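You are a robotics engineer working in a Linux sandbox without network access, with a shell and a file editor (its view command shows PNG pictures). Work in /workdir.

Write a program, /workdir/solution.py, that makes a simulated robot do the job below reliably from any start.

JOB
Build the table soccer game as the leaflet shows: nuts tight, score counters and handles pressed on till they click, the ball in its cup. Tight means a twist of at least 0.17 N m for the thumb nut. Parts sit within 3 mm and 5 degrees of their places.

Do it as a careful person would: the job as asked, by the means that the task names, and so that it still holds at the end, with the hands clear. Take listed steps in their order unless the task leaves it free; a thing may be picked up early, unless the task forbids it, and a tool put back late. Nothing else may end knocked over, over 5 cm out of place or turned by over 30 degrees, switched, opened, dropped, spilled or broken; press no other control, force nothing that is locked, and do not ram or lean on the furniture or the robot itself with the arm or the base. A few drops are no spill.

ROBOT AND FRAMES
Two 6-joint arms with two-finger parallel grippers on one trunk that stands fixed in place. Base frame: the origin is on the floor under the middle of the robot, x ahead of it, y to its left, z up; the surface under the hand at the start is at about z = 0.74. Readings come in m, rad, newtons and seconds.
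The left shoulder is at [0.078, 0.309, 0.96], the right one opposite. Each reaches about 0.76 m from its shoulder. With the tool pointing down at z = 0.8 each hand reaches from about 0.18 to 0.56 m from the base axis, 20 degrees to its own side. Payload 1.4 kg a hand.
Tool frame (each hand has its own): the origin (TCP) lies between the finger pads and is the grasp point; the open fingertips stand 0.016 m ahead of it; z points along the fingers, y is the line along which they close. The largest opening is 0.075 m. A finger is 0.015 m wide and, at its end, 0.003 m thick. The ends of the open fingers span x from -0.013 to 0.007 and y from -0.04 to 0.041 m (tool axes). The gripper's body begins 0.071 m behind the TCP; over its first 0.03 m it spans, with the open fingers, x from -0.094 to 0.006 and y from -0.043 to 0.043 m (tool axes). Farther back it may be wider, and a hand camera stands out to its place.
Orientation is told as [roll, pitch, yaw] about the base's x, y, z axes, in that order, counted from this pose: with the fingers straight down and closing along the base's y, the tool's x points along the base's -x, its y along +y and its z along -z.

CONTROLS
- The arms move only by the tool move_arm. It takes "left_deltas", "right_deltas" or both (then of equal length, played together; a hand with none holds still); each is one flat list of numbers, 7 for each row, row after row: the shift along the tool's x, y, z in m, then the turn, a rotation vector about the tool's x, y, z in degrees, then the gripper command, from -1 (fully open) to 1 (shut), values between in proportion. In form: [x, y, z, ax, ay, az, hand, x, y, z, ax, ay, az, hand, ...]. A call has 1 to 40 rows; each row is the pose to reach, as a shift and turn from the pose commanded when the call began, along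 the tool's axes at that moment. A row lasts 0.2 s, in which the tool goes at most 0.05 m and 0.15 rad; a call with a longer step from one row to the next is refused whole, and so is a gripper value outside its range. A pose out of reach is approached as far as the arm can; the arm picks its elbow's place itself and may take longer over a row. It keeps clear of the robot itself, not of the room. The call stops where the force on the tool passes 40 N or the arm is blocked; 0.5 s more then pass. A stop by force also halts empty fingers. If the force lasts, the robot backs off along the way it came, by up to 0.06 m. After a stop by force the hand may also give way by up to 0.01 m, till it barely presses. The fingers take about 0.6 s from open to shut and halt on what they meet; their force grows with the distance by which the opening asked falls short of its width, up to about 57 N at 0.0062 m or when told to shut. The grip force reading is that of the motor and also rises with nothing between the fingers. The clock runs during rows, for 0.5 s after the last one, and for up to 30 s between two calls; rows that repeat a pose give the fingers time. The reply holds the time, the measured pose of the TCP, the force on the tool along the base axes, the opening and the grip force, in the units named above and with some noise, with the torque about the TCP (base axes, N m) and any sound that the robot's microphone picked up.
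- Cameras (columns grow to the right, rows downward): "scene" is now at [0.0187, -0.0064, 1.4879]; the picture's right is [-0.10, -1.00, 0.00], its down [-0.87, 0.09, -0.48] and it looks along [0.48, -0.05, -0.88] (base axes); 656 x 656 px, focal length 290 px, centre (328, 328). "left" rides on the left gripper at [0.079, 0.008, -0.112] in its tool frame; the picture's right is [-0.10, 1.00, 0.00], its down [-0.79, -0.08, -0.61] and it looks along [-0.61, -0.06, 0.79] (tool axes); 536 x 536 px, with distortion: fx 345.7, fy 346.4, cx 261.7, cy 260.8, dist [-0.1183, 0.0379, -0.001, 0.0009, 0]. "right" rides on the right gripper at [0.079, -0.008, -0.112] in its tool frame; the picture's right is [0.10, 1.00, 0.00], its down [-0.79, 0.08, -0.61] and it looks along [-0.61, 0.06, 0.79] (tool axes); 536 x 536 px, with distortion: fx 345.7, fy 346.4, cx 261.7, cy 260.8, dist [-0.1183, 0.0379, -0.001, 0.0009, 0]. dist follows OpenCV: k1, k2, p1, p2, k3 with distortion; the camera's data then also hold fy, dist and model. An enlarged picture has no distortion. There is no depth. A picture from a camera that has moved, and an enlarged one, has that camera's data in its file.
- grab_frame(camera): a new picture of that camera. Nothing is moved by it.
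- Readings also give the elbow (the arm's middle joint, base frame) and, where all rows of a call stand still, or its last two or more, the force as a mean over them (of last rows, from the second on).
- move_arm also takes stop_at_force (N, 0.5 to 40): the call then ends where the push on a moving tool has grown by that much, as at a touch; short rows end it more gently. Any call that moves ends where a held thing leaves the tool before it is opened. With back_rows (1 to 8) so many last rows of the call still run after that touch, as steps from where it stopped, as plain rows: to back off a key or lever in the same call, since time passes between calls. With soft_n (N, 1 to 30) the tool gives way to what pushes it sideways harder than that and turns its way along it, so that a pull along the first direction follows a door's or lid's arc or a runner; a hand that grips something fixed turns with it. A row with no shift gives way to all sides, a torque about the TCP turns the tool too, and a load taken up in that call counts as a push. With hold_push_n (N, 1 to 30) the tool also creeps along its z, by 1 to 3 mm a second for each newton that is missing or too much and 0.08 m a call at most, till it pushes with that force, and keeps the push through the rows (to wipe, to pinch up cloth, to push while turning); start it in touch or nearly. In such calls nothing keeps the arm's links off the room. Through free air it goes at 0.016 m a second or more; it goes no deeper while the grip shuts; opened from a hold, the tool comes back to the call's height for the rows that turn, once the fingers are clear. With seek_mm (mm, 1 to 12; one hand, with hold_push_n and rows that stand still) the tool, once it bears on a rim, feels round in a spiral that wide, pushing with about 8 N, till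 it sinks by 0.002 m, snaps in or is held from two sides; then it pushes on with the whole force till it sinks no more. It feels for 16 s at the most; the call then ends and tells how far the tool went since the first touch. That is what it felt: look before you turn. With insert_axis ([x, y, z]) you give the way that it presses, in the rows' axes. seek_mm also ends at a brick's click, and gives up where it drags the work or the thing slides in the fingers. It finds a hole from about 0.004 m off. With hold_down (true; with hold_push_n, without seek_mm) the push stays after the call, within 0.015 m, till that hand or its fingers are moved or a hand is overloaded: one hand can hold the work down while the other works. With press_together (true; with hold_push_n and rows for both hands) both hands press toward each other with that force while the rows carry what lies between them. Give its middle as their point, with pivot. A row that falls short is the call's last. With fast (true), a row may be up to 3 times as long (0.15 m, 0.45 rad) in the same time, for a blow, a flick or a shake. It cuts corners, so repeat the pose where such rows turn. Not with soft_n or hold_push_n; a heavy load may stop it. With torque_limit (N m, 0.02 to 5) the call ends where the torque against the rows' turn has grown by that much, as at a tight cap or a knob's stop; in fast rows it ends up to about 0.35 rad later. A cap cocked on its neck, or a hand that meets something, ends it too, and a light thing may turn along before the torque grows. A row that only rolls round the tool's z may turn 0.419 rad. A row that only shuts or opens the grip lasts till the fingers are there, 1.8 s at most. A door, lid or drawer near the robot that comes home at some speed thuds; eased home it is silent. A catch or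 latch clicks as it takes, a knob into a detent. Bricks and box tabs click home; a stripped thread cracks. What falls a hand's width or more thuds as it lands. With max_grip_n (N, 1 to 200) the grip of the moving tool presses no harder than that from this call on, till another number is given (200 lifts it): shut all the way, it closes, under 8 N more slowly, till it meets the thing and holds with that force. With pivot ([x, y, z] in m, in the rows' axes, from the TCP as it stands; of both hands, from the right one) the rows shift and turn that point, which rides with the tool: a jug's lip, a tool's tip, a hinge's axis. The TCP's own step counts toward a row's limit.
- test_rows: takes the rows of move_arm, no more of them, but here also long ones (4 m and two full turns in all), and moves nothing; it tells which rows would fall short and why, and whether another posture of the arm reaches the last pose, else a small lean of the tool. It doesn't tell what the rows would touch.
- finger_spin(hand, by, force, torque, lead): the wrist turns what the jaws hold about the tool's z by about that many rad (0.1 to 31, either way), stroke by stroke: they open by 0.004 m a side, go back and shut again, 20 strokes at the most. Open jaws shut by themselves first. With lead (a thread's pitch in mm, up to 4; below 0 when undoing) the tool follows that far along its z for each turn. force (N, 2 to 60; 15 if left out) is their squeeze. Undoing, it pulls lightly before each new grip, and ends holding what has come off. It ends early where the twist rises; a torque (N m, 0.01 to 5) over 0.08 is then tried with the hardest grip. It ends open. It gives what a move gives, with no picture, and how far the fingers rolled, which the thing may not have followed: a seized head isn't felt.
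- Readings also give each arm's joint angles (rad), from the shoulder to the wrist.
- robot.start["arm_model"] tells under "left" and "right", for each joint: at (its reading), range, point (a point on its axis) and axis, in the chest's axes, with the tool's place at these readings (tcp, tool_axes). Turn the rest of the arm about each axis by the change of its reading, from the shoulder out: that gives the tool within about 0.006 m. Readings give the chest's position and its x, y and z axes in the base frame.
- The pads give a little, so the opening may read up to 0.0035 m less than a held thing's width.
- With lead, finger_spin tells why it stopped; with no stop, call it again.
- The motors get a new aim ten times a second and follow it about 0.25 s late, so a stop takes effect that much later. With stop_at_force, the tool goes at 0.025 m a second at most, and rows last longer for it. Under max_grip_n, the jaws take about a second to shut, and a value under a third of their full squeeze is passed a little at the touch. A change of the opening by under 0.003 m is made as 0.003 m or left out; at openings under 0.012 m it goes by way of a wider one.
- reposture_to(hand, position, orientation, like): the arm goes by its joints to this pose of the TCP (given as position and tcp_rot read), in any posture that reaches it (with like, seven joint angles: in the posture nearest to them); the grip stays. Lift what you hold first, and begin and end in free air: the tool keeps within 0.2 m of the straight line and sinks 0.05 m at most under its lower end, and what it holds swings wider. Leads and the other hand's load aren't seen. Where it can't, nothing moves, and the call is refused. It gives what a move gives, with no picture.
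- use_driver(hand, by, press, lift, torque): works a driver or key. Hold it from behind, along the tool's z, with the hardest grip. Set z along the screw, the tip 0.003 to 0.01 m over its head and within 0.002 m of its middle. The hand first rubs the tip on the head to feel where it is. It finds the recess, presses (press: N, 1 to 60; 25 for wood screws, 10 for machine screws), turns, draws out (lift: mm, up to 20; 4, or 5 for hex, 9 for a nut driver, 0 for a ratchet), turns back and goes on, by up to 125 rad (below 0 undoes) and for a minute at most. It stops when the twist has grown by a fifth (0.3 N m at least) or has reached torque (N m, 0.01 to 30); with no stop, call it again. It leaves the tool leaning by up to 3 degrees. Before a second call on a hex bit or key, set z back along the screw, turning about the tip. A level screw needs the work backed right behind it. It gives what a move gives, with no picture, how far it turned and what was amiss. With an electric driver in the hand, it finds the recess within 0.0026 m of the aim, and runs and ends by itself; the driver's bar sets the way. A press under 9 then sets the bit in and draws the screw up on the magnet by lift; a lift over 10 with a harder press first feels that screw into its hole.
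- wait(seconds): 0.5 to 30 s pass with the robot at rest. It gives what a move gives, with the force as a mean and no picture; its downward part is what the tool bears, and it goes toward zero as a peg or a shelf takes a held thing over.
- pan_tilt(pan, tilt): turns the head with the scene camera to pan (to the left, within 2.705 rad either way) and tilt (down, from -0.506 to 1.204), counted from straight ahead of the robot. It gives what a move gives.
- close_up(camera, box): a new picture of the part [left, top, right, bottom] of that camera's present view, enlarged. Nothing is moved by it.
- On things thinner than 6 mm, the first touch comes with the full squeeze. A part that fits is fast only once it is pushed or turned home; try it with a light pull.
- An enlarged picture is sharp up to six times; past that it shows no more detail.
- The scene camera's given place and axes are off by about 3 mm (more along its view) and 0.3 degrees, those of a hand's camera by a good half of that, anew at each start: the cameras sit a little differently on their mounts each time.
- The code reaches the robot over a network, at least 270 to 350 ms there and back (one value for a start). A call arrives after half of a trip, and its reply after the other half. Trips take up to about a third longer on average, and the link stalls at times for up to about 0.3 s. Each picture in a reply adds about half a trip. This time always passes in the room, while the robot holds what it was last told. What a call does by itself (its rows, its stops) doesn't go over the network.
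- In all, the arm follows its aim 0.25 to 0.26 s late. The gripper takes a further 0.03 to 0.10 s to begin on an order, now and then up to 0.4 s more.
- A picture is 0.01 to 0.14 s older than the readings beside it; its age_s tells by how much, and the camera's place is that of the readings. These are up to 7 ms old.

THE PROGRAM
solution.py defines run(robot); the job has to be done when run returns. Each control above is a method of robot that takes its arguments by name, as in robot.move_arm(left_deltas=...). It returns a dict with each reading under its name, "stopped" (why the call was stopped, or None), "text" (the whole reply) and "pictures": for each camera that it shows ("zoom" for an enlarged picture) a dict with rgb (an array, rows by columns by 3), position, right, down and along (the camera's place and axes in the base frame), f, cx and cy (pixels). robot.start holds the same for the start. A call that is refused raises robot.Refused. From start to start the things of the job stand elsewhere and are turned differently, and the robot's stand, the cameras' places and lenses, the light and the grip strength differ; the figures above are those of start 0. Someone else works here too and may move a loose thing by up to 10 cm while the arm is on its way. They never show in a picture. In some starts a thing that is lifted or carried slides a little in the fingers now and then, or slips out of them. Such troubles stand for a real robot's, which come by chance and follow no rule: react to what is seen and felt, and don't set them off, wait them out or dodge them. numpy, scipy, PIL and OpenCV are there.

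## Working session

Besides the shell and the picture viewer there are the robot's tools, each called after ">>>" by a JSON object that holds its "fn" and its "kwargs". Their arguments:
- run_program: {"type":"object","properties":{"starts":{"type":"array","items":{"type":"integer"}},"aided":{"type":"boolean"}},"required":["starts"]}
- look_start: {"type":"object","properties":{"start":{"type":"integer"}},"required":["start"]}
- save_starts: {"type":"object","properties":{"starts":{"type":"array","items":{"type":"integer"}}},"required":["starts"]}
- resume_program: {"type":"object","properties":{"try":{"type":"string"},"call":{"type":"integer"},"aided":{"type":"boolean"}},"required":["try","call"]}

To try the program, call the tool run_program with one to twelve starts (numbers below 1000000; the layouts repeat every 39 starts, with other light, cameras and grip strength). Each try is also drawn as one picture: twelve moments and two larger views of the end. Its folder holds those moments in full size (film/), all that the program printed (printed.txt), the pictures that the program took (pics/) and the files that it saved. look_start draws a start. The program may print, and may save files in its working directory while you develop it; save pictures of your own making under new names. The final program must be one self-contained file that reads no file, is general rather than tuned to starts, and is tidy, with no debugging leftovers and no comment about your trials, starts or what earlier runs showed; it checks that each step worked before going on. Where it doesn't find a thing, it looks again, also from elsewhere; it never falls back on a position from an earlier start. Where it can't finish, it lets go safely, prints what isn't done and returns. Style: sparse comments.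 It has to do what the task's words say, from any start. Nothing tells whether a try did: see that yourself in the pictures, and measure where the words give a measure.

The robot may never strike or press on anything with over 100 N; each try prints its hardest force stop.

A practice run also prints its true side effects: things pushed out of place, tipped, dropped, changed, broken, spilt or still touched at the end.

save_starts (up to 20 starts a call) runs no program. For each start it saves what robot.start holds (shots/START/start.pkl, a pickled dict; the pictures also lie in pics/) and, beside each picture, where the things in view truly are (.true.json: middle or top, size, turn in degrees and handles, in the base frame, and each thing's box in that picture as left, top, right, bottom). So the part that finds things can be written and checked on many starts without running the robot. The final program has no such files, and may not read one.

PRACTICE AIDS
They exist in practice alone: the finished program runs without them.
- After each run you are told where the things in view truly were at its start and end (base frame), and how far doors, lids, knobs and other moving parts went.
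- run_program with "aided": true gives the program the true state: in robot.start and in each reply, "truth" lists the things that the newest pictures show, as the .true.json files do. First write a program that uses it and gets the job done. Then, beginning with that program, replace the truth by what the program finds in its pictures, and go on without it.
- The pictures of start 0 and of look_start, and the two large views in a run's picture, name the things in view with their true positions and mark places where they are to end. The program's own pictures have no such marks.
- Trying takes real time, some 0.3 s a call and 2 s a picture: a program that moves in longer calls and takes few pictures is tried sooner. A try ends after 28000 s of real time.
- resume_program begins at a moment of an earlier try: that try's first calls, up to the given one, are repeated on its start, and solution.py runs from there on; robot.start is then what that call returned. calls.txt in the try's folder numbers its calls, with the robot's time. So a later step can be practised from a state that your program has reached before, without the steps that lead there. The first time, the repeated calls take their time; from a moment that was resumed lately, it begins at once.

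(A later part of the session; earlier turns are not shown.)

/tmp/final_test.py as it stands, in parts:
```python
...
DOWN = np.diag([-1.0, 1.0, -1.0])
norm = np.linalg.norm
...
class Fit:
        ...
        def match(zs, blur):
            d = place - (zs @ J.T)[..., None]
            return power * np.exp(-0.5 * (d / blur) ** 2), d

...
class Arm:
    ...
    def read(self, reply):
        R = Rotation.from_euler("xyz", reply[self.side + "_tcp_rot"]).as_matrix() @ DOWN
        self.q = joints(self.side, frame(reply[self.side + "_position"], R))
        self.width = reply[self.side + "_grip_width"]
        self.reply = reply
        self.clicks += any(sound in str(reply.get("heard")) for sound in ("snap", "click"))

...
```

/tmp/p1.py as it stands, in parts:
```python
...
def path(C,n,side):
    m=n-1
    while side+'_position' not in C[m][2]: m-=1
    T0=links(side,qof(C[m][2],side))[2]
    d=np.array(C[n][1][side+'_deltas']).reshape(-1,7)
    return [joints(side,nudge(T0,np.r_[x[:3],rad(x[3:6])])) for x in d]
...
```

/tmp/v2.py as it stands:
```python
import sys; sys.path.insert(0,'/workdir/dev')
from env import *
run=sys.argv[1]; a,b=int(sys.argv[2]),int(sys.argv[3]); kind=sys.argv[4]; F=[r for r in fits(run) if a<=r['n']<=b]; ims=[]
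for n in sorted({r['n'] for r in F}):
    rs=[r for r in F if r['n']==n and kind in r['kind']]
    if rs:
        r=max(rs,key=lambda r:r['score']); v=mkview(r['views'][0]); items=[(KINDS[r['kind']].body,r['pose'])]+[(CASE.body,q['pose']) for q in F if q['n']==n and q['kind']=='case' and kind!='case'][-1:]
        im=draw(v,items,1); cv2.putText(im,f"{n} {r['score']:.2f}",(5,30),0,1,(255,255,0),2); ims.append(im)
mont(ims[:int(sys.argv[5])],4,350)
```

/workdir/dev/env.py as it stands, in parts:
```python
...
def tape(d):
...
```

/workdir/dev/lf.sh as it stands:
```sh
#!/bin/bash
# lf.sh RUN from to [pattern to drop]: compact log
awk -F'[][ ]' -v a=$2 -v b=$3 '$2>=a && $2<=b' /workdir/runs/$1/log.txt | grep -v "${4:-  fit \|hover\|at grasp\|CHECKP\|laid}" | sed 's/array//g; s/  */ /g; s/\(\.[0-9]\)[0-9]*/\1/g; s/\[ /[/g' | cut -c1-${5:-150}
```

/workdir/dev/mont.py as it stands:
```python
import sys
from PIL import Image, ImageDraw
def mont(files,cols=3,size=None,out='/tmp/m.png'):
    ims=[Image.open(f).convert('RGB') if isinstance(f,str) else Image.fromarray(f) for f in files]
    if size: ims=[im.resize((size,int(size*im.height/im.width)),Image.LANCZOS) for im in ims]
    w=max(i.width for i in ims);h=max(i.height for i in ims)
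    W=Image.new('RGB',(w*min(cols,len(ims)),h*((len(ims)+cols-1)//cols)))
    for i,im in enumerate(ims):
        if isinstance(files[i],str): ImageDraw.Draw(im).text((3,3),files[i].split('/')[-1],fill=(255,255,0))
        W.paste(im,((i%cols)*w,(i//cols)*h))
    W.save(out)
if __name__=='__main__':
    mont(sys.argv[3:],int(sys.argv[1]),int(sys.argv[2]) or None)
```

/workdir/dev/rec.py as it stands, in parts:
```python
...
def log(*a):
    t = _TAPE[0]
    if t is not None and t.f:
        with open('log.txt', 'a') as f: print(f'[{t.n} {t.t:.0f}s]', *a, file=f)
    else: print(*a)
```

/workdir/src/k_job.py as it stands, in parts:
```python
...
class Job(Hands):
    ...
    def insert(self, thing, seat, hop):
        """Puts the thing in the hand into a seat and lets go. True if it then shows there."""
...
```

View /tmp/m.png

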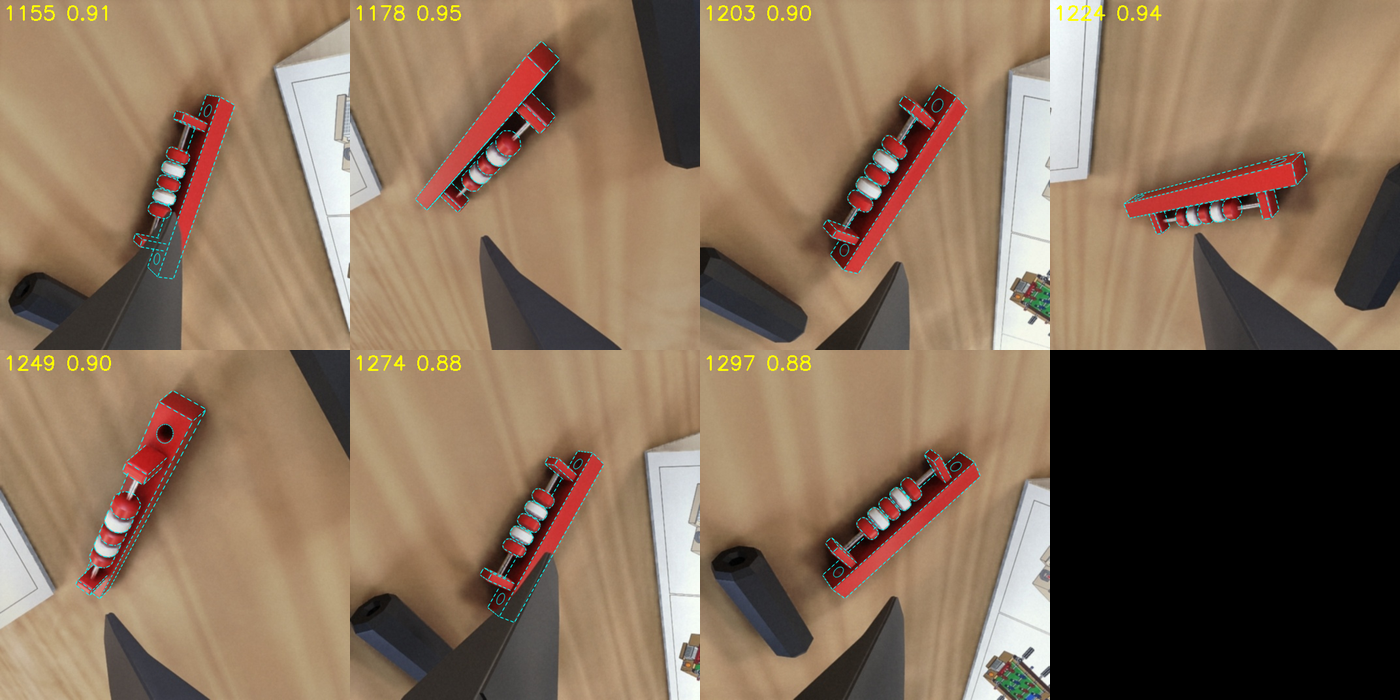

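```bash
cd /workdir; cat > /tmp/t4.py <<'E'
import sys,re; sys.path.insert(0,'/workdir/dev')
from env import *
for lf in sorted(glob.glob('/workdir/runs/0[34]*/log.txt')):
    L=open(lf).read().split('\n')
    if not any('towed' in l for l in L): continue
    run=lf.split('/')[3]; T=tape('/workdir/runs/'+run); off=0
    for i,l in enumerate(L):
        m=re.match(r'\[(\d+) .*\] tow (.*) (left|right) \[(.*?)\] (\S+) \[(.*?)\]',l)
        if m:
            e=next((x for x in L[i+1:] if 'towed' in x or '] tow ' in x),'')
            if 'towed' not in e: continue
            n1=int(e[1:].split()[0]); side=m.group(3)
            if n1>=len(T) or not isinstance(T[n1][2],dict): continue
            f=next((x for x in L[i:] if '] found' in x),''); g=re.search(r'found .*\[(.*?)\]',f)
            if not g: continue
            p0=np.array(m.group(4).split(),float)[:2]; sh=np.array(m.group(6).split(),float)[:2]; p1=np.array(g.group(1).split(),float)[:2]
            r=T[n1-1][2]; R=Rotation.from_euler('xyz',r[side+'_tcp_rot']).as_matrix()@DOWN; p0=p0+16*R[:2,2]
            print(run,n1,m.group(2)[:12],'tilt',m.group(5),'yz %.2f xz %.2f'%(abs(R[2,1]),R[2,0]),'len %.0f moved %.2f'%(norm(sh),(p1-p0)@sh/(sh@sh)),'dz %.0f'%(1000*(T[n1][2][side+'_position'][2]-r[side+'_position'][2])))
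E
OMP_NUM_THREADS=1 timeout 550 python3 /tmp/t4.py
```

```text
040_start8 408 side rail tilt 15.0 yz 0.12 xz -0.22 len 30 moved 0.00 dz -1
040_start8 424 side rail tilt 15.0 yz 0.12 xz -0.22 len 30 moved 0.01 dz -0
040_start8 440 side rail tilt 15.0 yz 0.12 xz -0.22 len 30 moved 0.01 dz -1
040_start8 450 side rail tilt 15.0 yz 0.14 xz -0.22 len 30 moved 0.02 dz -2
040_start8 472 side rail tilt 15.0 yz 0.12 xz -0.22 len 30 moved 0.00 dz -1
040_start8 488 side rail tilt 15.0 yz 0.12 xz -0.23 len 30 moved 0.08 dz -4
040_start8 498 side rail tilt 15.0 yz 0.15 xz -0.22 len 30 moved -0.06 dz -3
040_start8 514 side rail tilt 15.0 yz 0.12 xz -0.23 len 30 moved 0.01 dz -2
040_start8 530 side rail tilt 15.0 yz 0.12 xz -0.24 len 30 moved -0.00 dz -3
040_start8 554 side rail tilt 15.0 yz 0.12 xz -0.23 len 30 moved 0.00 dz -1
040_start8 564 side rail tilt 15.0 yz 0.13 xz -0.20 len 30 moved 0.19 dz -2
040_start8 580 side rail tilt 15.0 yz 0.12 xz -0.21 len 30 moved 0.01 dz -0
040_start8 608 side rail tilt 15.0 yz 0.12 xz -0.24 len 30 moved -0.01 dz -4
040_start8 624 side rail tilt 15.0 yz 0.12 xz -0.23 len 30 moved -0.01 dz -2
040_start8 640 side rail tilt 15.0 yz 0.12 xz -0.24 len 30 moved -0.00 dz -3
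040_start8 682 side rail tilt 15.0 yz 0.12 xz -0.23 len 30 moved -0.00 dz -2
040_start8 698 side rail tilt 15.0 yz 0.12 xz -0.24 len 30 moved -0.01 dz -3
040_start8 720 side rail tilt 15.0 yz 0.12 xz -0.22 len 30 moved 0.01 dz 1
040_start8 760 side rail tilt 15.0 yz 0.12 xz -0.22 len 30 moved 0.02 dz -1
040_start8 770 side rail tilt 15.0 yz 0.12 xz -0.20 len 30 moved 0.17 dz -3
040_start8 786 side rail tilt 15.0 yz 0.12 xz -0.23 len 30 moved -0.00 dz -4
040_start8 816 side rail tilt 15.0 yz 0.11 xz -0.22 len 30 moved 0.01 dz -0
040_start8 838 side rail tilt 15.0 yz 0.12 xz -0.23 len 30 moved 0.09 dz -2
040_start8 848 side rail tilt 15.0 yz 0.14 xz -0.21 len 30 moved -0.07 dz -1
040_start8 858 side rail tilt 15.0 yz 0.12 xz -0.22 len 30 moved 0.01 dz -1
040_start8 880 side rail tilt 15.0 yz 0.12 xz -0.22 len 30 moved 0.01 dz 0
040_start8 902 side rail tilt 15.0 yz 0.12 xz -0.23 len 30 moved -0.00 dz -0
040_start8 918 side rail tilt 15.0 yz 0.12 xz -0.22 len 30 moved -0.00 dz -2
040_start8 948 side rail tilt 15.0 yz 0.12 xz -0.23 len 30 moved -0.01 dz -0
040_start8 970 side rail tilt 15.0 yz 0.12 xz -0.23 len 30 moved 0.08 dz -2
040_start8 980 side rail tilt 15.0 yz 0.14 xz -0.22 len 30 moved -0.06 dz -2
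040_start8 990 side rail tilt 15.0 yz 0.12 xz -0.22 len 30 moved -0.00 dz -0
040_start8 1012 side rail tilt 15.0 yz 0.12 xz -0.22 len 30 moved -0.00 dz 0
040_start8 1028 side rail tilt 15.0 yz 0.12 xz -0.22 len 30 moved 0.02 dz -1
040_start8 1038 side rail tilt 15.0 yz 0.13 xz -0.20 len 30 moved 0.23 dz -2
040_start8 1048 side rail tilt 15.0 yz 0.15 xz -0.23 len 30 moved -0.06 dz -2
040_start8 1058 side rail tilt 15.0 yz 0.12 xz -0.22 len 30 moved 0.01 dz -1
041_start1 883 handle tilt 15.0 yz 0.20 xz -0.06 len 50 moved 1.03 dz 1
041_start15 64 blue score c tilt 15.0 yz 0.17 xz 0.04 len 30 moved -0.77 dz -0
041_start15 74 blue score c tilt 15.0 yz 0.23 xz 0.06 len 70 moved 0.06 dz -22
041_start15 84 blue score c tilt 15.0 yz 0.23 xz 0.07 len 90 moved 0.06 dz -22
041_start15 94 blue score c tilt 15.0 yz 0.23 xz 0.07 len 90 moved 0.06 dz -22
041_start15 104 blue score c tilt 15.0 yz 0.22 xz 0.07 len 90 moved 0.05 dz -21
041_start15 176 blue score c tilt 15.0 yz 0.23 xz 0.06 len 90 moved 0.05 dz -22
041_start15 186 blue score c tilt 15.0 yz 0.23 xz 0.07 len 90 moved 0.06 dz -21
041_start15 228 blue score c tilt 21.0 yz 0.31 xz 0.15 len 90 moved 0.16 dz -23
041_start15 238 blue score c tilt 15.0 yz 0.24 xz 0.06 len 70 moved 0.16 dz -23
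041_start15 353 red score co tilt 27.0 yz 0.42 xz 0.10 len 90 moved 1.20 dz 0
041_start3 92 goal tilt 39.0 yz 0.59 xz 0.19 len 190 moved -0.34 dz -1
041_start3 102 goal tilt 15.0 yz 0.25 xz -0.03 len 30 moved 1.11 dz 0
041_start3 112 goal tilt 15.0 yz 0.24 xz -0.05 len 30 moved 1.11 dz 1
041_start3 122 goal tilt 15.0 yz 0.26 xz -0.02 len 30 moved 1.23 dz -0
041_start3 132 goal tilt 15.0 yz 0.24 xz -0.05 len 30 moved 1.17 dz 0
041_start3 172 goal tilt 15.0 yz 0.26 xz -0.02 len 30 moved 1.20 dz 0
041_start3 182 goal tilt 15.0 yz 0.25 xz -0.02 len 30 moved 1.08 dz 0
041_start3 229 goal tilt 15.0 yz 0.26 xz -0.02 len 30 moved 1.19 dz 0
041_start3 239 goal tilt 15.0 yz 0.24 xz -0.05 len 30 moved 1.14 dz -0
041_start3 292 goal tilt 15.0 yz 0.27 xz -0.02 len 30 moved 1.24 dz -0
041_start3 302 goal tilt 15.0 yz 0.24 xz -0.02 len 30 moved 1.07 dz -0
041_start3 337 goal tilt 15.0 yz 0.27 xz -0.03 len 30 moved 1.37 dz -0
041_start3 347 goal tilt 15.0 yz 0.24 xz -0.04 len 30 moved 1.09 dz 0
041_start3 382 goal tilt 15.0 yz 0.24 xz -0.05 len 30 moved 1.05 dz 0
041_start3 392 goal tilt 15.0 yz 0.26 xz -0.02 len 30 moved 1.25 dz -0
041_start6 620 thumb nut tilt 63.0 yz 0.80 xz -0.38 len 130 moved 0.30 dz -1
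042_start10 741 thumb nut tilt 51.0 yz 0.77 xz 0.09 len 190 moved 1.00 dz 0
042_start10 1019 red score co tilt 15.0 yz 0.17 xz 0.10 len 190 moved 0.92 dz 3
042_start11 995 blue score c tilt 15.0 yz 0.24 xz 0.13 len 90 moved 1.18 dz 1
042_start13 1124 thumb nut tilt 45.0 yz 0.72 xz 0.07 len 110 moved 1.06 dz 1
042_start14 316 blue attack  tilt 15.0 yz 0.29 xz -0.01 len 90 moved 0.90 dz -2
042_start14 1477 handle tilt 21.0 yz 0.25 xz -0.26 len 70 moved 0.13 dz -11
042_start14 1489 handle tilt 15.0 yz 0.28 xz -0.06 len 50 moved 0.34 dz -9
042_start14 1501 handle tilt 15.0 yz 0.27 xz 0.06 len 30 moved 0.42 dz -16
042_start17 992 blue score c tilt 15.0 yz 0.33 xz 0.10 len 70 moved 0.27 dz -25
042_start4 139 goal tilt 15.0 yz 0.16 xz 0.08 len 50 moved 0.45 dz -26
042_start4 151 goal tilt 15.0 yz 0.18 xz 0.02 len 30 moved 1.01 dz -0
042_start4 163 goal tilt 15.0 yz 0.17 xz -0.00 len 30 moved 1.03 dz 0
042_start4 177 goal tilt 15.0 yz 0.12 xz -0.01 len 30 moved 1.56 dz -11
042_start7 113 thumb nut tilt 15.0 yz 0.02 xz -0.23 len 30 moved 1.01 dz -0
044_start18 1759 red score co tilt 51.0 yz 0.77 xz 0.10 len 210 moved 1.07 dz -0
044_start18 1844 blue score c tilt 45.0 yz 0.68 xz 0.15 len 190 moved 1.06 dz 0
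044_start19 106 ball tilt 15.0 yz 0.01 xz -0.21 len 90 moved -0.00 dz 0
044_start19 121 ball tilt 15.0 yz 0.21 xz -0.05 len 130 moved -0.02 dz 0
044_start19 136 ball tilt 15.0 yz 0.16 xz 0.14 len 150 moved -1.04 dz 0
044_start19 1021 blue score c tilt 15.0 yz 0.21 xz 0.07 len 50 moved 1.35 dz 1
044_start19 1576 handle tilt 15.0 yz 0.04 xz -0.22 len 150 moved -0.02 dz -0
044_start19 1591 handle tilt 15.0 yz 0.26 xz -0.25 len 170 moved 0.01 dz 0
044_start19 1606 handle tilt 15.0 yz 0.32 xz -0.03 len 170 moved -0.02 dz 0
044_start19 1623 handle tilt 15.0 yz 0.28 xz -0.19 len 170 moved -0.01 dz 0
044_start19 1638 handle tilt 15.0 yz 0.07 xz -0.21 len 170 moved 0.01 dz 0
044_start20 894 thumb nut tilt 33.0 yz 0.57 xz 0.10 len 30 moved 1.07 dz -1
044_start20 907 thumb nut tilt 27.0 yz 0.49 xz 0.07 len 150 moved 1.01 dz -2
044_start20 1052 red score co tilt 15.0 yz 0.26 xz 0.15 len 110 moved 1.13 dz -2
044_start21 1552 handle tilt 15.0 yz 0.14 xz -0.12 len 90 moved 0.93 dz 1
044_start22 158 red score co tilt 15.0 yz 0.28 xz 0.06 len 50 moved 0.91 dz -3
044_start22 677 thumb nut tilt 15.0 yz 0.01 xz -0.31 len 70 moved 0.01 dz 0
044_start22 1072 handle tilt 15.0 yz 0.14 xz -0.29 len 30 moved 0.25 dz -5
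044_start22 1105 thumb nut tilt 15.0 yz 0.17 xz -0.25 len 110 moved -0.03 dz 0
044_start22 1120 thumb nut tilt 15.0 yz 0.16 xz -0.23 len 190 moved 0.00 dz 0
044_start22 1144 thumb nut tilt 15.0 yz 0.29 xz -0.39 len 170 moved -0.00 dz 0
044_start23 997 thumb nut tilt 21.0 yz 0.22 xz -0.36 len 170 moved -0.02 dz 0
044_start23 1012 thumb nut tilt 21.0 yz 0.10 xz -0.40 len 170 moved -0.01 dz 0
044_start23 1028 thumb nut tilt 33.0 yz 0.31 xz -0.61 len 210 moved 0.04 dz 0
044_start23 1044 thumb nut tilt 15.0 yz 0.40 xz -0.21 len 150 moved -0.09 dz 0
044_start23 1060 thumb nut tilt 27.0 yz 0.54 xz -0.19 len 170 moved 0.03 dz 0
044_start23 1077 thumb nut tilt 33.0 yz 0.53 xz -0.40 len 150 moved 0.02 dz 0
044_start23 1092 thumb nut tilt 33.0 yz 0.28 xz -0.65 len 210 moved 0.36 dz 0
044_start23 1179 handle tilt 15.0 yz 0.22 xz 0.16 len 50 moved 1.07 dz -1
044_start23 1213 thumb nut tilt 21.0 yz 0.40 xz 0.07 len 190 moved -1.06 dz 0
044_start24 1370 handle tilt 15.0 yz 0.18 xz -0.15 len 50 moved 0.18 dz -15
044_start24 1383 handle tilt 15.0 yz 0.06 xz -0.22 len 110 moved 0.07 dz -11
044_start24 1398 handle tilt 15.0 yz 0.17 xz 0.17 len 150 moved 0.08 dz -9
044_start26 893 red score co tilt 27.0 yz 0.35 xz 0.18 len 150 moved 1.06 dz -3
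044_start49 1042 thumb nut tilt 51.0 yz 0.77 xz 0.09 len 190 moved 0.99 dz 0
047_start61 237 red score co tilt 15.0 yz 0.27 xz 0.05 len 50 moved 0.71 dz 1
047_start61 273 thumb nut tilt 21.0 yz 0.34 xz -0.12 len 90 moved 0.99 dz 0
048_start44 1129 blue score c tilt 15.0 yz 0.30 xz -0.04 len 70 moved 1.17 dz 2
048_start54 1159 blue score c tilt 15.0 yz 0.23 xz 0.08 len 30 moved 0.98 dz 1
048_start54 1221 red score co tilt 27.0 yz 0.43 xz 0.10 len 130 moved 1.14 dz 1
048_start54 1557 handle tilt 15.0 yz 0.23 xz -0.08 len 30 moved 0.97 dz 0
048_start54 1670 handle tilt 15.0 yz 0.23 xz -0.05 len 30 moved 0.40 dz -15
048_start55 1134 red score co tilt 39.0 yz 0.60 xz 0.11 len 210 moved -0.01 dz -12
048_start55 1159 red score co tilt 39.0 yz 0.60 xz 0.04 len 190 moved -0.05 dz -11
048_start55 1182 red score co tilt 39.0 yz 0.56 xz -0.22 len 150 moved -0.09 dz -9
048_start55 1207 red score co tilt 45.0 yz 0.61 xz -0.31 len 150 moved -0.09 dz -9
048_start55 1228 red score co tilt 39.0 yz 0.61 xz -0.05 len 170 moved 0.00 dz -13
048_start55 1253 red score co tilt 45.0 yz 0.65 xz -0.22 len 170 moved 0.04 dz -20
048_start55 1278 red score co tilt 45.0 yz 0.68 xz 0.05 len 170 moved -0.02 dz -10
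048_start55 1301 red score co tilt 39.0 yz 0.55 xz -0.25 len 150 moved -0.08 dz -10
048_start55 1322 red score co tilt 45.0 yz 0.65 xz -0.24 len 150 moved -0.02 dz -12
048_start55 1353 red score co tilt 33.0 yz 0.50 xz 0.08 len 130 moved -0.01 dz -12
048_start55 1372 red score co tilt 33.0 yz 0.51 xz 0.06 len 130 moved -0.14 dz -10
048_start55 1394 red score co tilt 33.0 yz 0.52 xz -0.06 len 130 moved 0.58 dz -13
048_start55 1409 red score co tilt 21.0 yz 0.31 xz 0.10 len 70 moved 1.34 dz 1
048_start55 1424 red score co tilt 15.0 yz 0.22 xz 0.05 len 30 moved 1.49 dz 1
048_start55 1439 red score co tilt 15.0 yz 0.23 xz 0.06 len 30 moved -0.31 dz -2
048_start55 1456 red score co tilt 15.0 yz 0.24 xz -0.00 len 30 moved 0.00 dz 1
048_start55 1475 red score co tilt 15.0 yz 0.21 xz -0.12 len 30 moved -0.25 dz -2
048_start55 1490 red score co tilt 15.0 yz 0.23 xz 0.01 len 30 moved 1.24 dz 0
048_start55 1503 red score co tilt 15.0 yz 0.16 xz 0.17 len 30 moved -0.59 dz -9
048_start55 1518 red score co tilt 15.0 yz 0.24 xz 0.01 len 30 moved 0.64 dz 0
048_start55 1533 red score co tilt 15.0 yz 0.14 xz -0.18 len 30 moved 1.38 dz 2
048_start55 1546 red score co tilt 15.0 yz 0.16 xz -0.19 len 30 moved -0.30 dz -10
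048_start55 1561 red score co tilt 15.0 yz 0.17 xz -0.16 len 30 moved 0.57 dz 1
048_start55 1576 red score co tilt 15.0 yz 0.16 xz -0.17 len 30 moved 0.73 dz -13
048_start55 1589 red score co tilt 15.0 yz 0.23 xz -0.06 len 30 moved -0.11 dz -8
048_start55 1608 red score co tilt 21.0 yz 0.32 xz -0.11 len 30 moved 0.13 dz -13
048_start55 1627 red score co tilt 21.0 yz 0.27 xz 0.19 len 30 moved 0.02 dz -19
048_start55 1642 red score co tilt 21.0 yz 0.32 xz 0.09 len 30 moved 1.17 dz 0
048_start55 1681 red score co tilt 15.0 yz 0.24 xz -0.01 len 30 moved 0.09 dz -11
048_start55 1701 red score co tilt 15.0 yz 0.20 xz -0.12 len 30 moved 0.92 dz 1
048_start55 1716 red score co tilt 21.0 yz 0.16 xz -0.17 len 30 moved 0.13 dz 0
048_start55 1753 red score co tilt 21.0 yz 0.30 xz -0.14 len 30 moved 0.70 dz -17
048_start55 1779 red score co tilt 21.0 yz 0.18 xz -0.30 len 30 moved 0.47 dz -14
048_start55 1794 red score co tilt 21.0 yz 0.07 xz -0.32 len 30 moved 0.05 dz -20
048_start55 1813 red score co tilt 27.0 yz 0.31 xz -0.30 len 30 moved 0.67 dz 1
048_start55 1828 red score co tilt 15.0 yz 0.22 xz 0.07 len 30 moved 0.21 dz -20
048_start55 1843 red score co tilt 21.0 yz 0.32 xz -0.10 len 30 moved 1.09 dz 0
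048_start55 1862 red score co tilt 21.0 yz 0.01 xz -0.34 len 30 moved 0.26 dz -13
048_start55 1881 red score co tilt 27.0 yz 0.20 xz -0.40 len 30 moved 0.75 dz -2
048_start57 1161 red score co tilt 45.0 yz 0.62 xz 0.26 len 210 moved 1.09 dz 4
048_start57 1191 red score co tilt 15.0 yz 0.23 xz 0.06 len 130 moved 1.16 dz 0
048_start57 1206 red score co tilt 15.0 yz 0.24 xz 0.00 len 30 moved 1.62 dz 1
048_start57 1221 red score co tilt 15.0 yz 0.24 xz -0.01 len 30 moved 1.57 dz 1
048_start57 1236 red score co tilt 15.0 yz 0.24 xz 0.04 len 30 moved 1.19 dz 1
048_start57 1249 red score co tilt 15.0 yz 0.25 xz 0.02 len 30 moved -0.14 dz 1
048_start57 1262 red score co tilt 15.0 yz 0.24 xz -0.09 len 30 moved -0.33 dz 1
048_start57 1277 red score co tilt 15.0 yz 0.19 xz -0.15 len 30 moved 0.82 dz 0
048_start57 1292 red score co tilt 15.0 yz 0.10 xz -0.23 len 30 moved -0.22 dz 0
048_start57 1305 red score co tilt 15.0 yz 0.21 xz -0.15 len 30 moved -0.35 dz -3
048_start57 1320 red score co tilt 15.0 yz 0.15 xz -0.20 len 30 moved -0.38 dz -0
048_start57 1333 red score co tilt 15.0 yz 0.22 xz 0.10 len 30 moved -0.19 dz 0
048_start57 1348 red score co tilt 15.0 yz 0.04 xz -0.25 len 30 moved 0.81 dz 0
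048_start57 1363 red score co tilt 15.0 yz 0.15 xz -0.21 len 30 moved 0.16 dz 1
048_start57 1376 red score co tilt 15.0 yz 0.25 xz -0.03 len 30 moved 0.03 dz -3
048_start57 1395 red score co tilt 15.0 yz 0.03 xz -0.26 len 30 moved -0.09 dz -2
048_start57 1410 red score co tilt 15.0 yz 0.16 xz -0.19 len 30 moved 1.00 dz 0
048_start57 1423 red score co tilt 15.0 yz 0.19 xz 0.14 len 30 moved 0.72 dz -0
048_start57 1436 red score co tilt 15.0 yz 0.22 xz -0.12 len 30 moved -0.17 dz -0
048_start57 1449 red score co tilt 15.0 yz 0.22 xz -0.09 len 30 moved 0.72 dz 0
048_start57 1462 red score co tilt 15.0 yz 0.14 xz 0.20 len 30 moved -0.40 dz 0
048_start57 1477 red score co tilt 15.0 yz 0.23 xz 0.07 len 30 moved -0.19 dz -1
048_start57 1492 red score co tilt 21.0 yz 0.13 xz -0.33 len 30 moved -0.38 dz -1
048_start57 1505 red score co tilt 21.0 yz 0.34 xz -0.04 len 30 moved 1.05 dz 1
048_start57 1518 red score co tilt 15.0 yz 0.24 xz -0.04 len 30 moved -0.49 dz 1
048_start57 1533 red score co tilt 21.0 yz 0.03 xz -0.35 len 30 moved -0.23 dz -3
048_start57 1546 red score co tilt 21.0 yz 0.13 xz -0.33 len 30 moved 0.54 dz -0
048_start57 1559 red score co tilt 15.0 yz 0.05 xz -0.25 len 30 moved 0.87 dz 0
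048_start57 1572 red score co tilt 21.0 yz 0.29 xz -0.21 len 30 moved 0.13 dz -3
048_start57 1587 red score co tilt 27.0 yz 0.36 xz -0.27 len 30 moved -0.19 dz 0
048_start57 1602 red score co tilt 27.0 yz 0.44 xz 0.02 len 30 moved -0.46 dz -3
048_start57 1621 red score co tilt 21.0 yz 0.28 xz -0.19 len 30 moved -0.12 dz -2
048_start57 1640 red score co tilt 21.0 yz 0.35 xz -0.03 len 30 moved 0.45 dz -4
048_start57 1655 red score co tilt 15.0 yz 0.11 xz -0.22 len 30 moved -0.44 dz 0
048_start57 1670 red score co tilt 21.0 yz 0.12 xz -0.32 len 30 moved 1.05 dz 0
048_start57 1685 red score co tilt 27.0 yz 0.07 xz -0.44 len 30 moved -0.19 dz 0
048_start57 1700 red score co tilt 27.0 yz 0.34 xz 0.27 len 30 moved -0.31 dz -2
048_start57 1715 red score co tilt 27.0 yz 0.34 xz -0.28 len 30 moved -0.39 dz -1
048_start57 1729 red score co tilt 27.0 yz 0.39 xz 0.11 len 30 moved -0.02 dz 1
048_start57 1745 red score co tilt 15.0 yz 0.21 xz -0.13 len 30 moved 1.06 dz 0
048_start57 1760 red score co tilt 27.0 yz 0.44 xz 0.06 len 30 moved -0.40 dz 0
048_start57 1776 red score co tilt 27.0 yz 0.41 xz 0.09 len 30 moved 0.07 dz -3
048_start57 1790 red score co tilt 33.0 yz 0.48 xz -0.23 len 30 moved -0.36 dz -1
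048_start57 1805 red score co tilt 33.0 yz 0.32 xz -0.43 len 30 moved 0.76 dz 1
048_start57 1822 red score co tilt 27.0 yz 0.27 xz -0.35 len 30 moved -0.30 dz 0
048_start57 1835 red score co tilt 33.0 yz 0.33 xz -0.43 len 30 moved -0.35 dz -4
048_start57 1850 red score co tilt 33.0 yz 0.07 xz -0.54 len 30 moved -0.28 dz -3
048_start57 1949 red score co tilt 33.0 yz 0.53 xz 0.06 len 50 moved 0.98 dz -1
048_start57 1962 red score co tilt 15.0 yz 0.25 xz 0.00 len 30 moved 0.34 dz -4
048_start57 1977 red score co tilt 15.0 yz 0.19 xz -0.17 len 30 moved -0.17 dz -0
048_start57 1992 red score co tilt 15.0 yz 0.12 xz -0.21 len 30 moved 0.11 dz -4
048_start57 2005 red score co tilt 15.0 yz 0.25 xz 0.02 len 30 moved -0.12 dz -2
048_start57 2018 red score co tilt 15.0 yz 0.05 xz -0.25 len 30 moved -0.14 dz 0
048_start57 2031 red score co tilt 15.0 yz 0.08 xz -0.24 len 30 moved -0.15 dz -4
048_start57 2044 red score co tilt 15.0 yz 0.21 xz -0.13 len 30 moved 0.09 dz -3
048_start57 2057 red score co tilt 15.0 yz 0.15 xz -0.21 len 30 moved 0.17 dz 0
048_start57 2070 red score co tilt 15.0 yz 0.25 xz -0.03 len 30 moved 0.75 dz -2
048_start57 2083 red score co tilt 15.0 yz 0.21 xz -0.15 len 30 moved 0.15 dz -4
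048_start57 2096 red score co tilt 15.0 yz 0.07 xz -0.25 len 30 moved 0.08 dz 0
048_start57 2109 red score co tilt 15.0 yz 0.25 xz 0.06 len 30 moved 0.28 dz -3
048_start57 2124 red score co tilt 15.0 yz 0.25 xz 0.01 len 30 moved 0.01 dz -0
048_start57 2139 red score co tilt 15.0 yz 0.19 xz -0.17 len 30 moved -0.02 dz -3
048_start57 2152 red score co tilt 15.0 yz 0.11 xz -0.23 len 30 moved -0.04 dz -4
048_start57 2169 red score co tilt 15.0 yz 0.00 xz -0.26 len 30 moved 0.10 dz -7
048_start57 2182 red score co tilt 15.0 yz 0.08 xz -0.24 len 30 moved 0.03 dz -7
048_start57 2195 red score co tilt 15.0 yz 0.18 xz -0.17 len 30 moved 0.54 dz -0
048_start57 2208 red score co tilt 15.0 yz 0.25 xz 0.04 len 30 moved -0.13 dz 0
048_start57 2221 red score co tilt 15.0 yz 0.04 xz -0.25 len 50 moved 0.49 dz -7
048_start57 2234 red score co tilt 15.0 yz 0.25 xz -0.06 len 30 moved 0.55 dz 0
048_start57 2247 red score co tilt 15.0 yz 0.20 xz -0.13 len 50 moved 0.57 dz 0
048_start57 2262 red score co tilt 15.0 yz 0.21 xz -0.13 len 30 moved 0.12 dz 0
048_start57 2275 red score co tilt 15.0 yz 0.18 xz -0.17 len 30 moved -0.15 dz -4
048_start57 2288 red score co tilt 15.0 yz 0.05 xz -0.26 len 30 moved 0.13 dz 0
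048_start57 2301 red score co tilt 15.0 yz 0.24 xz 0.05 len 30 moved 0.02 dz -0
048_start57 2314 red score co tilt 15.0 yz 0.14 xz -0.22 len 50 moved 0.73 dz 0
048_start57 2327 red score co tilt 15.0 yz 0.19 xz 0.14 len 30 moved 0.14 dz 0
048_start57 2342 red score co tilt 15.0 yz 0.18 xz 0.17 len 30 moved -0.22 dz -1
048_start57 2355 red score co tilt 15.0 yz 0.24 xz 0.01 len 30 moved 0.29 dz 0
048_start57 2370 red score co tilt 21.0 yz 0.16 xz -0.32 len 30 moved 0.20 dz -7
048_start57 2412 red score co tilt 15.0 yz 0.24 xz 0.04 len 30 moved -0.22 dz -0
048_start57 2427 red score co tilt 27.0 yz 0.26 xz -0.37 len 30 moved -0.13 dz -3
048_start57 2440 red score co tilt 21.0 yz 0.31 xz -0.16 len 30 moved 0.26 dz 0
048_start57 2455 red score co tilt 15.0 yz 0.11 xz 0.20 len 30 moved 0.64 dz 0
048_start57 2470 red score co tilt 15.0 yz 0.16 xz 0.18 len 30 moved -0.31 dz -1
048_start57 2485 red score co tilt 15.0 yz 0.21 xz 0.10 len 30 moved 0.46 dz 1
048_start57 2498 red score co tilt 15.0 yz 0.17 xz -0.19 len 30 moved 0.26 dz -2
048_start57 2511 red score co tilt 15.0 yz 0.06 xz -0.24 len 30 moved -0.17 dz -0
048_start57 2524 red score co tilt 15.0 yz 0.14 xz -0.22 len 30 moved -0.32 dz -0
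048_start57 2537 red score co tilt 15.0 yz 0.24 xz -0.06 len 30 moved -0.45 dz -3
048_start57 2552 red score co tilt 21.0 yz 0.33 xz -0.12 len 30 moved -0.01 dz -1
048_start57 2567 red score co tilt 21.0 yz 0.11 xz -0.34 len 30 moved -0.24 dz -1
048_start57 2580 red score co tilt 15.0 yz 0.24 xz 0.07 len 30 moved 0.26 dz -3
048_start57 2593 red score co tilt 21.0 yz 0.34 xz -0.12 len 30 moved -0.34 dz -2
048_start57 2608 red score co tilt 21.0 yz 0.23 xz -0.26 len 30 moved 0.18 dz -3
048_start57 2623 red score co tilt 21.0 yz 0.33 xz -0.09 len 30 moved -0.40 dz -0
048_start57 2642 red score co tilt 27.0 yz 0.32 xz -0.32 len 30 moved -0.41 dz -1
048_start57 2655 red score co tilt 27.0 yz 0.45 xz -0.01 len 30 moved -0.24 dz -3
048_start57 2668 red score co tilt 27.0 yz 0.00 xz -0.45 len 30 moved -0.37 dz -0
048_start57 2681 red score co tilt 27.0 yz 0.42 xz 0.10 len 30 moved -0.00 dz -0
048_start57 2694 red score co tilt 27.0 yz 0.38 xz 0.22 len 30 moved -0.05 dz -1
048_start57 2707 red score co tilt 21.0 yz 0.16 xz 0.29 len 30 moved -0.14 dz 0
048_start57 2722 red score co tilt 27.0 yz 0.32 xz -0.31 len 30 moved 0.15 dz 0
048_start57 2735 red score co tilt 27.0 yz 0.31 xz -0.31 len 30 moved 0.23 dz -0
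048_start57 2750 red score co tilt 27.0 yz 0.11 xz -0.44 len 30 moved -0.04 dz -4
048_start57 2763 red score co tilt 27.0 yz 0.20 xz 0.39 len 30 moved 0.00 dz -2
048_start58 968 thumb nut tilt 15.0 yz 0.24 xz -0.01 len 30 moved 0.89 dz 1
048_start58 1181 blue score c tilt 15.0 yz 0.22 xz 0.07 len 50 moved 1.34 dz 1
048_start58 1779 handle tilt 15.0 yz 0.21 xz 0.18 len 110 moved 0.75 dz -8
048_start61 180 red score co tilt 15.0 yz 0.27 xz 0.06 len 50 moved 0.74 dz -2
048_start61 210 thumb nut tilt 21.0 yz 0.31 xz -0.21 len 50 moved 1.04 dz -0
048_start61 1069 blue score c tilt 15.0 yz 0.27 xz 0.10 len 50 moved 1.19 dz 1
048_start61 1838 handle tilt 15.0 yz 0.29 xz 0.00 len 30 moved 0.38 dz -4
048_start61 1851 handle tilt 15.0 yz 0.10 xz -0.22 len 50 moved 0.09 dz -2
048_start61 1864 handle tilt 15.0 yz 0.22 xz -0.18 len 110 moved -0.03 dz -4
048_start61 1877 handle tilt 15.0 yz 0.21 xz 0.12 len 130 moved 0.08 dz -4
048_start61 1898 handle tilt 15.0 yz 0.24 xz -0.10 len 110 moved -0.00 dz -1
048_start61 1911 handle tilt 15.0 yz 0.26 xz -0.05 len 130 moved 0.07 dz -4
048_start61 1924 handle tilt 15.0 yz 0.26 xz -0.02 len 110 moved 0.01 dz -3
048_start62 1203 handle tilt 15.0 yz 0.29 xz -0.16 len 70 moved 0.94 dz 0
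048_start62 1548 handle tilt 15.0 yz 0.23 xz -0.14 len 50 moved 0.97 dz 1
048_start65 1008 red score co tilt 33.0 yz 0.46 xz 0.23 len 170 moved 0.96 dz -3
048_start65 1023 red score co tilt 15.0 yz 0.20 xz 0.05 len 70 moved 0.95 dz 1
```

```bash
cd /workdir; dev/lf.sh 048_start61 1800 1975 '  fit \|hover\|CHECKP\|laid\|offer\|at grasp\|peck\|press\|poke' 130 | head -50; OMP_NUM_THREADS=1 python3 /tmp/v2.py 048_start61 1828 1950 handle 8
```

```text
[1808 4100s] route handle 1 hops 2.0 right 8 checks [464.2 -221.3] tilts 0.0 0.0
[1819 4124s] width 19.0 20.0 [-0.3 -0.1 1.0 -0.2 -0.0 0.3]
[1832 4140s] seated blue defense rod [0.3 -1.5 0.4 -0.2 -0.9 -0.0] 0.8
[1832 4140s] DONE handle of the blue defense rod
[1832 4140s] tow handle right [289.5 -238.0 776.2] 15.0 [-15. -25.9 0. ]
[1838 4160s] towed [4.3 -14.7 1.0 3.2 0.5 0.5]
[1845 4170s] found handle [286.9 -244.7 750.0] 30 0.5
[1845 4170s] tow handle right [286.3 -247.7 776.3] 15.0 [-25. -43.3 0. ]
[1851 4192s] towed [15.2 19.8 -0.9 -3.4 2.9 1.5]
[1858 4203s] found handle [283.6 -246.7 750.0] 29 0.3
[1858 4203s] tow handle right [281.8 -243.9 776.3] 15.0 [-11.5 -109.4 0. ]
[1864 4227s] towed [0.8 -12.3 1.8 3.1 -0.2 0.4]
[1871 4238s] found handle [293.0 -241.8 750.0] 31 0.5
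[1871 4238s] tow handle right [290.8 -236.4 777.6] 15.0 [-13.5 -129.2 0. ]
[1877 4259s] towed [-12.7 -6.7 3.6 2.1 -3.1 0.1]
[1892 4289s] found handle [286.8 -244.1 750.0] 31 0.4
[1892 4289s] tow handle right [283.9 -246.0 776.3] 15.0 [-11.5 -109.4 0. ]
[1898 4313s] towed [10.5 10.3 0.4 -1.9 1.9 0.2]
[1905 4325s] found handle [288.8 -246.7 750.0] 30 0.3
[1905 4325s] tow handle right [287.9 -241.9 776.3] 15.0 [-13.5 -129.2 0. ]
[1911 4350s] towed [-6.7 -9.7 2.4 2.7 -2.2 0.3 ]
[1918 4362s] found handle [281.1 -250.3 750.0] 31 0.5
[1918 4362s] route handle 1 hops 4.0 right 4 checks [270.0 85.9] tilts 7.0 7.0
[1918 4362s] tow handle right [281.4 -255.5 776.3] 15.0 [-11.5 -109.4 0. ]
[1924 4385s] towed [-1.4 19.1 1.0 -3.8 0.0 0.9]
[1933 4401s] found handle [275.9 -254.7 750.0] 30 0.4
[1933 4401s] route handle 1 hops 3.0 right 4 checks [270.0 85.9] tilts 7.0 7.0
[1935 4408s] face handle -1.0 False
[1935 4408s] route handle 1 hops 4.1 right 4 checks [270.0 85.9] tilts 7.0 7.0
[1944 4433s] width 19.0 20.0 [-0.2 -0.2 -0.9 0.1 0.0 0.0]
[1960 4465s] slide 13.3 [-0.1 13.3 -0.5 -0.1 -0.0 0.2]
[1961 4469s] slide -3.5 [-0.7 -3.4 -2.9 -0.6 0.2 -0.1 ]
[1966 4474s] seated handle of the red defense rod [-0.7 -3.0 -1.7 -2.1 3.5 0.0] 1.0
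```

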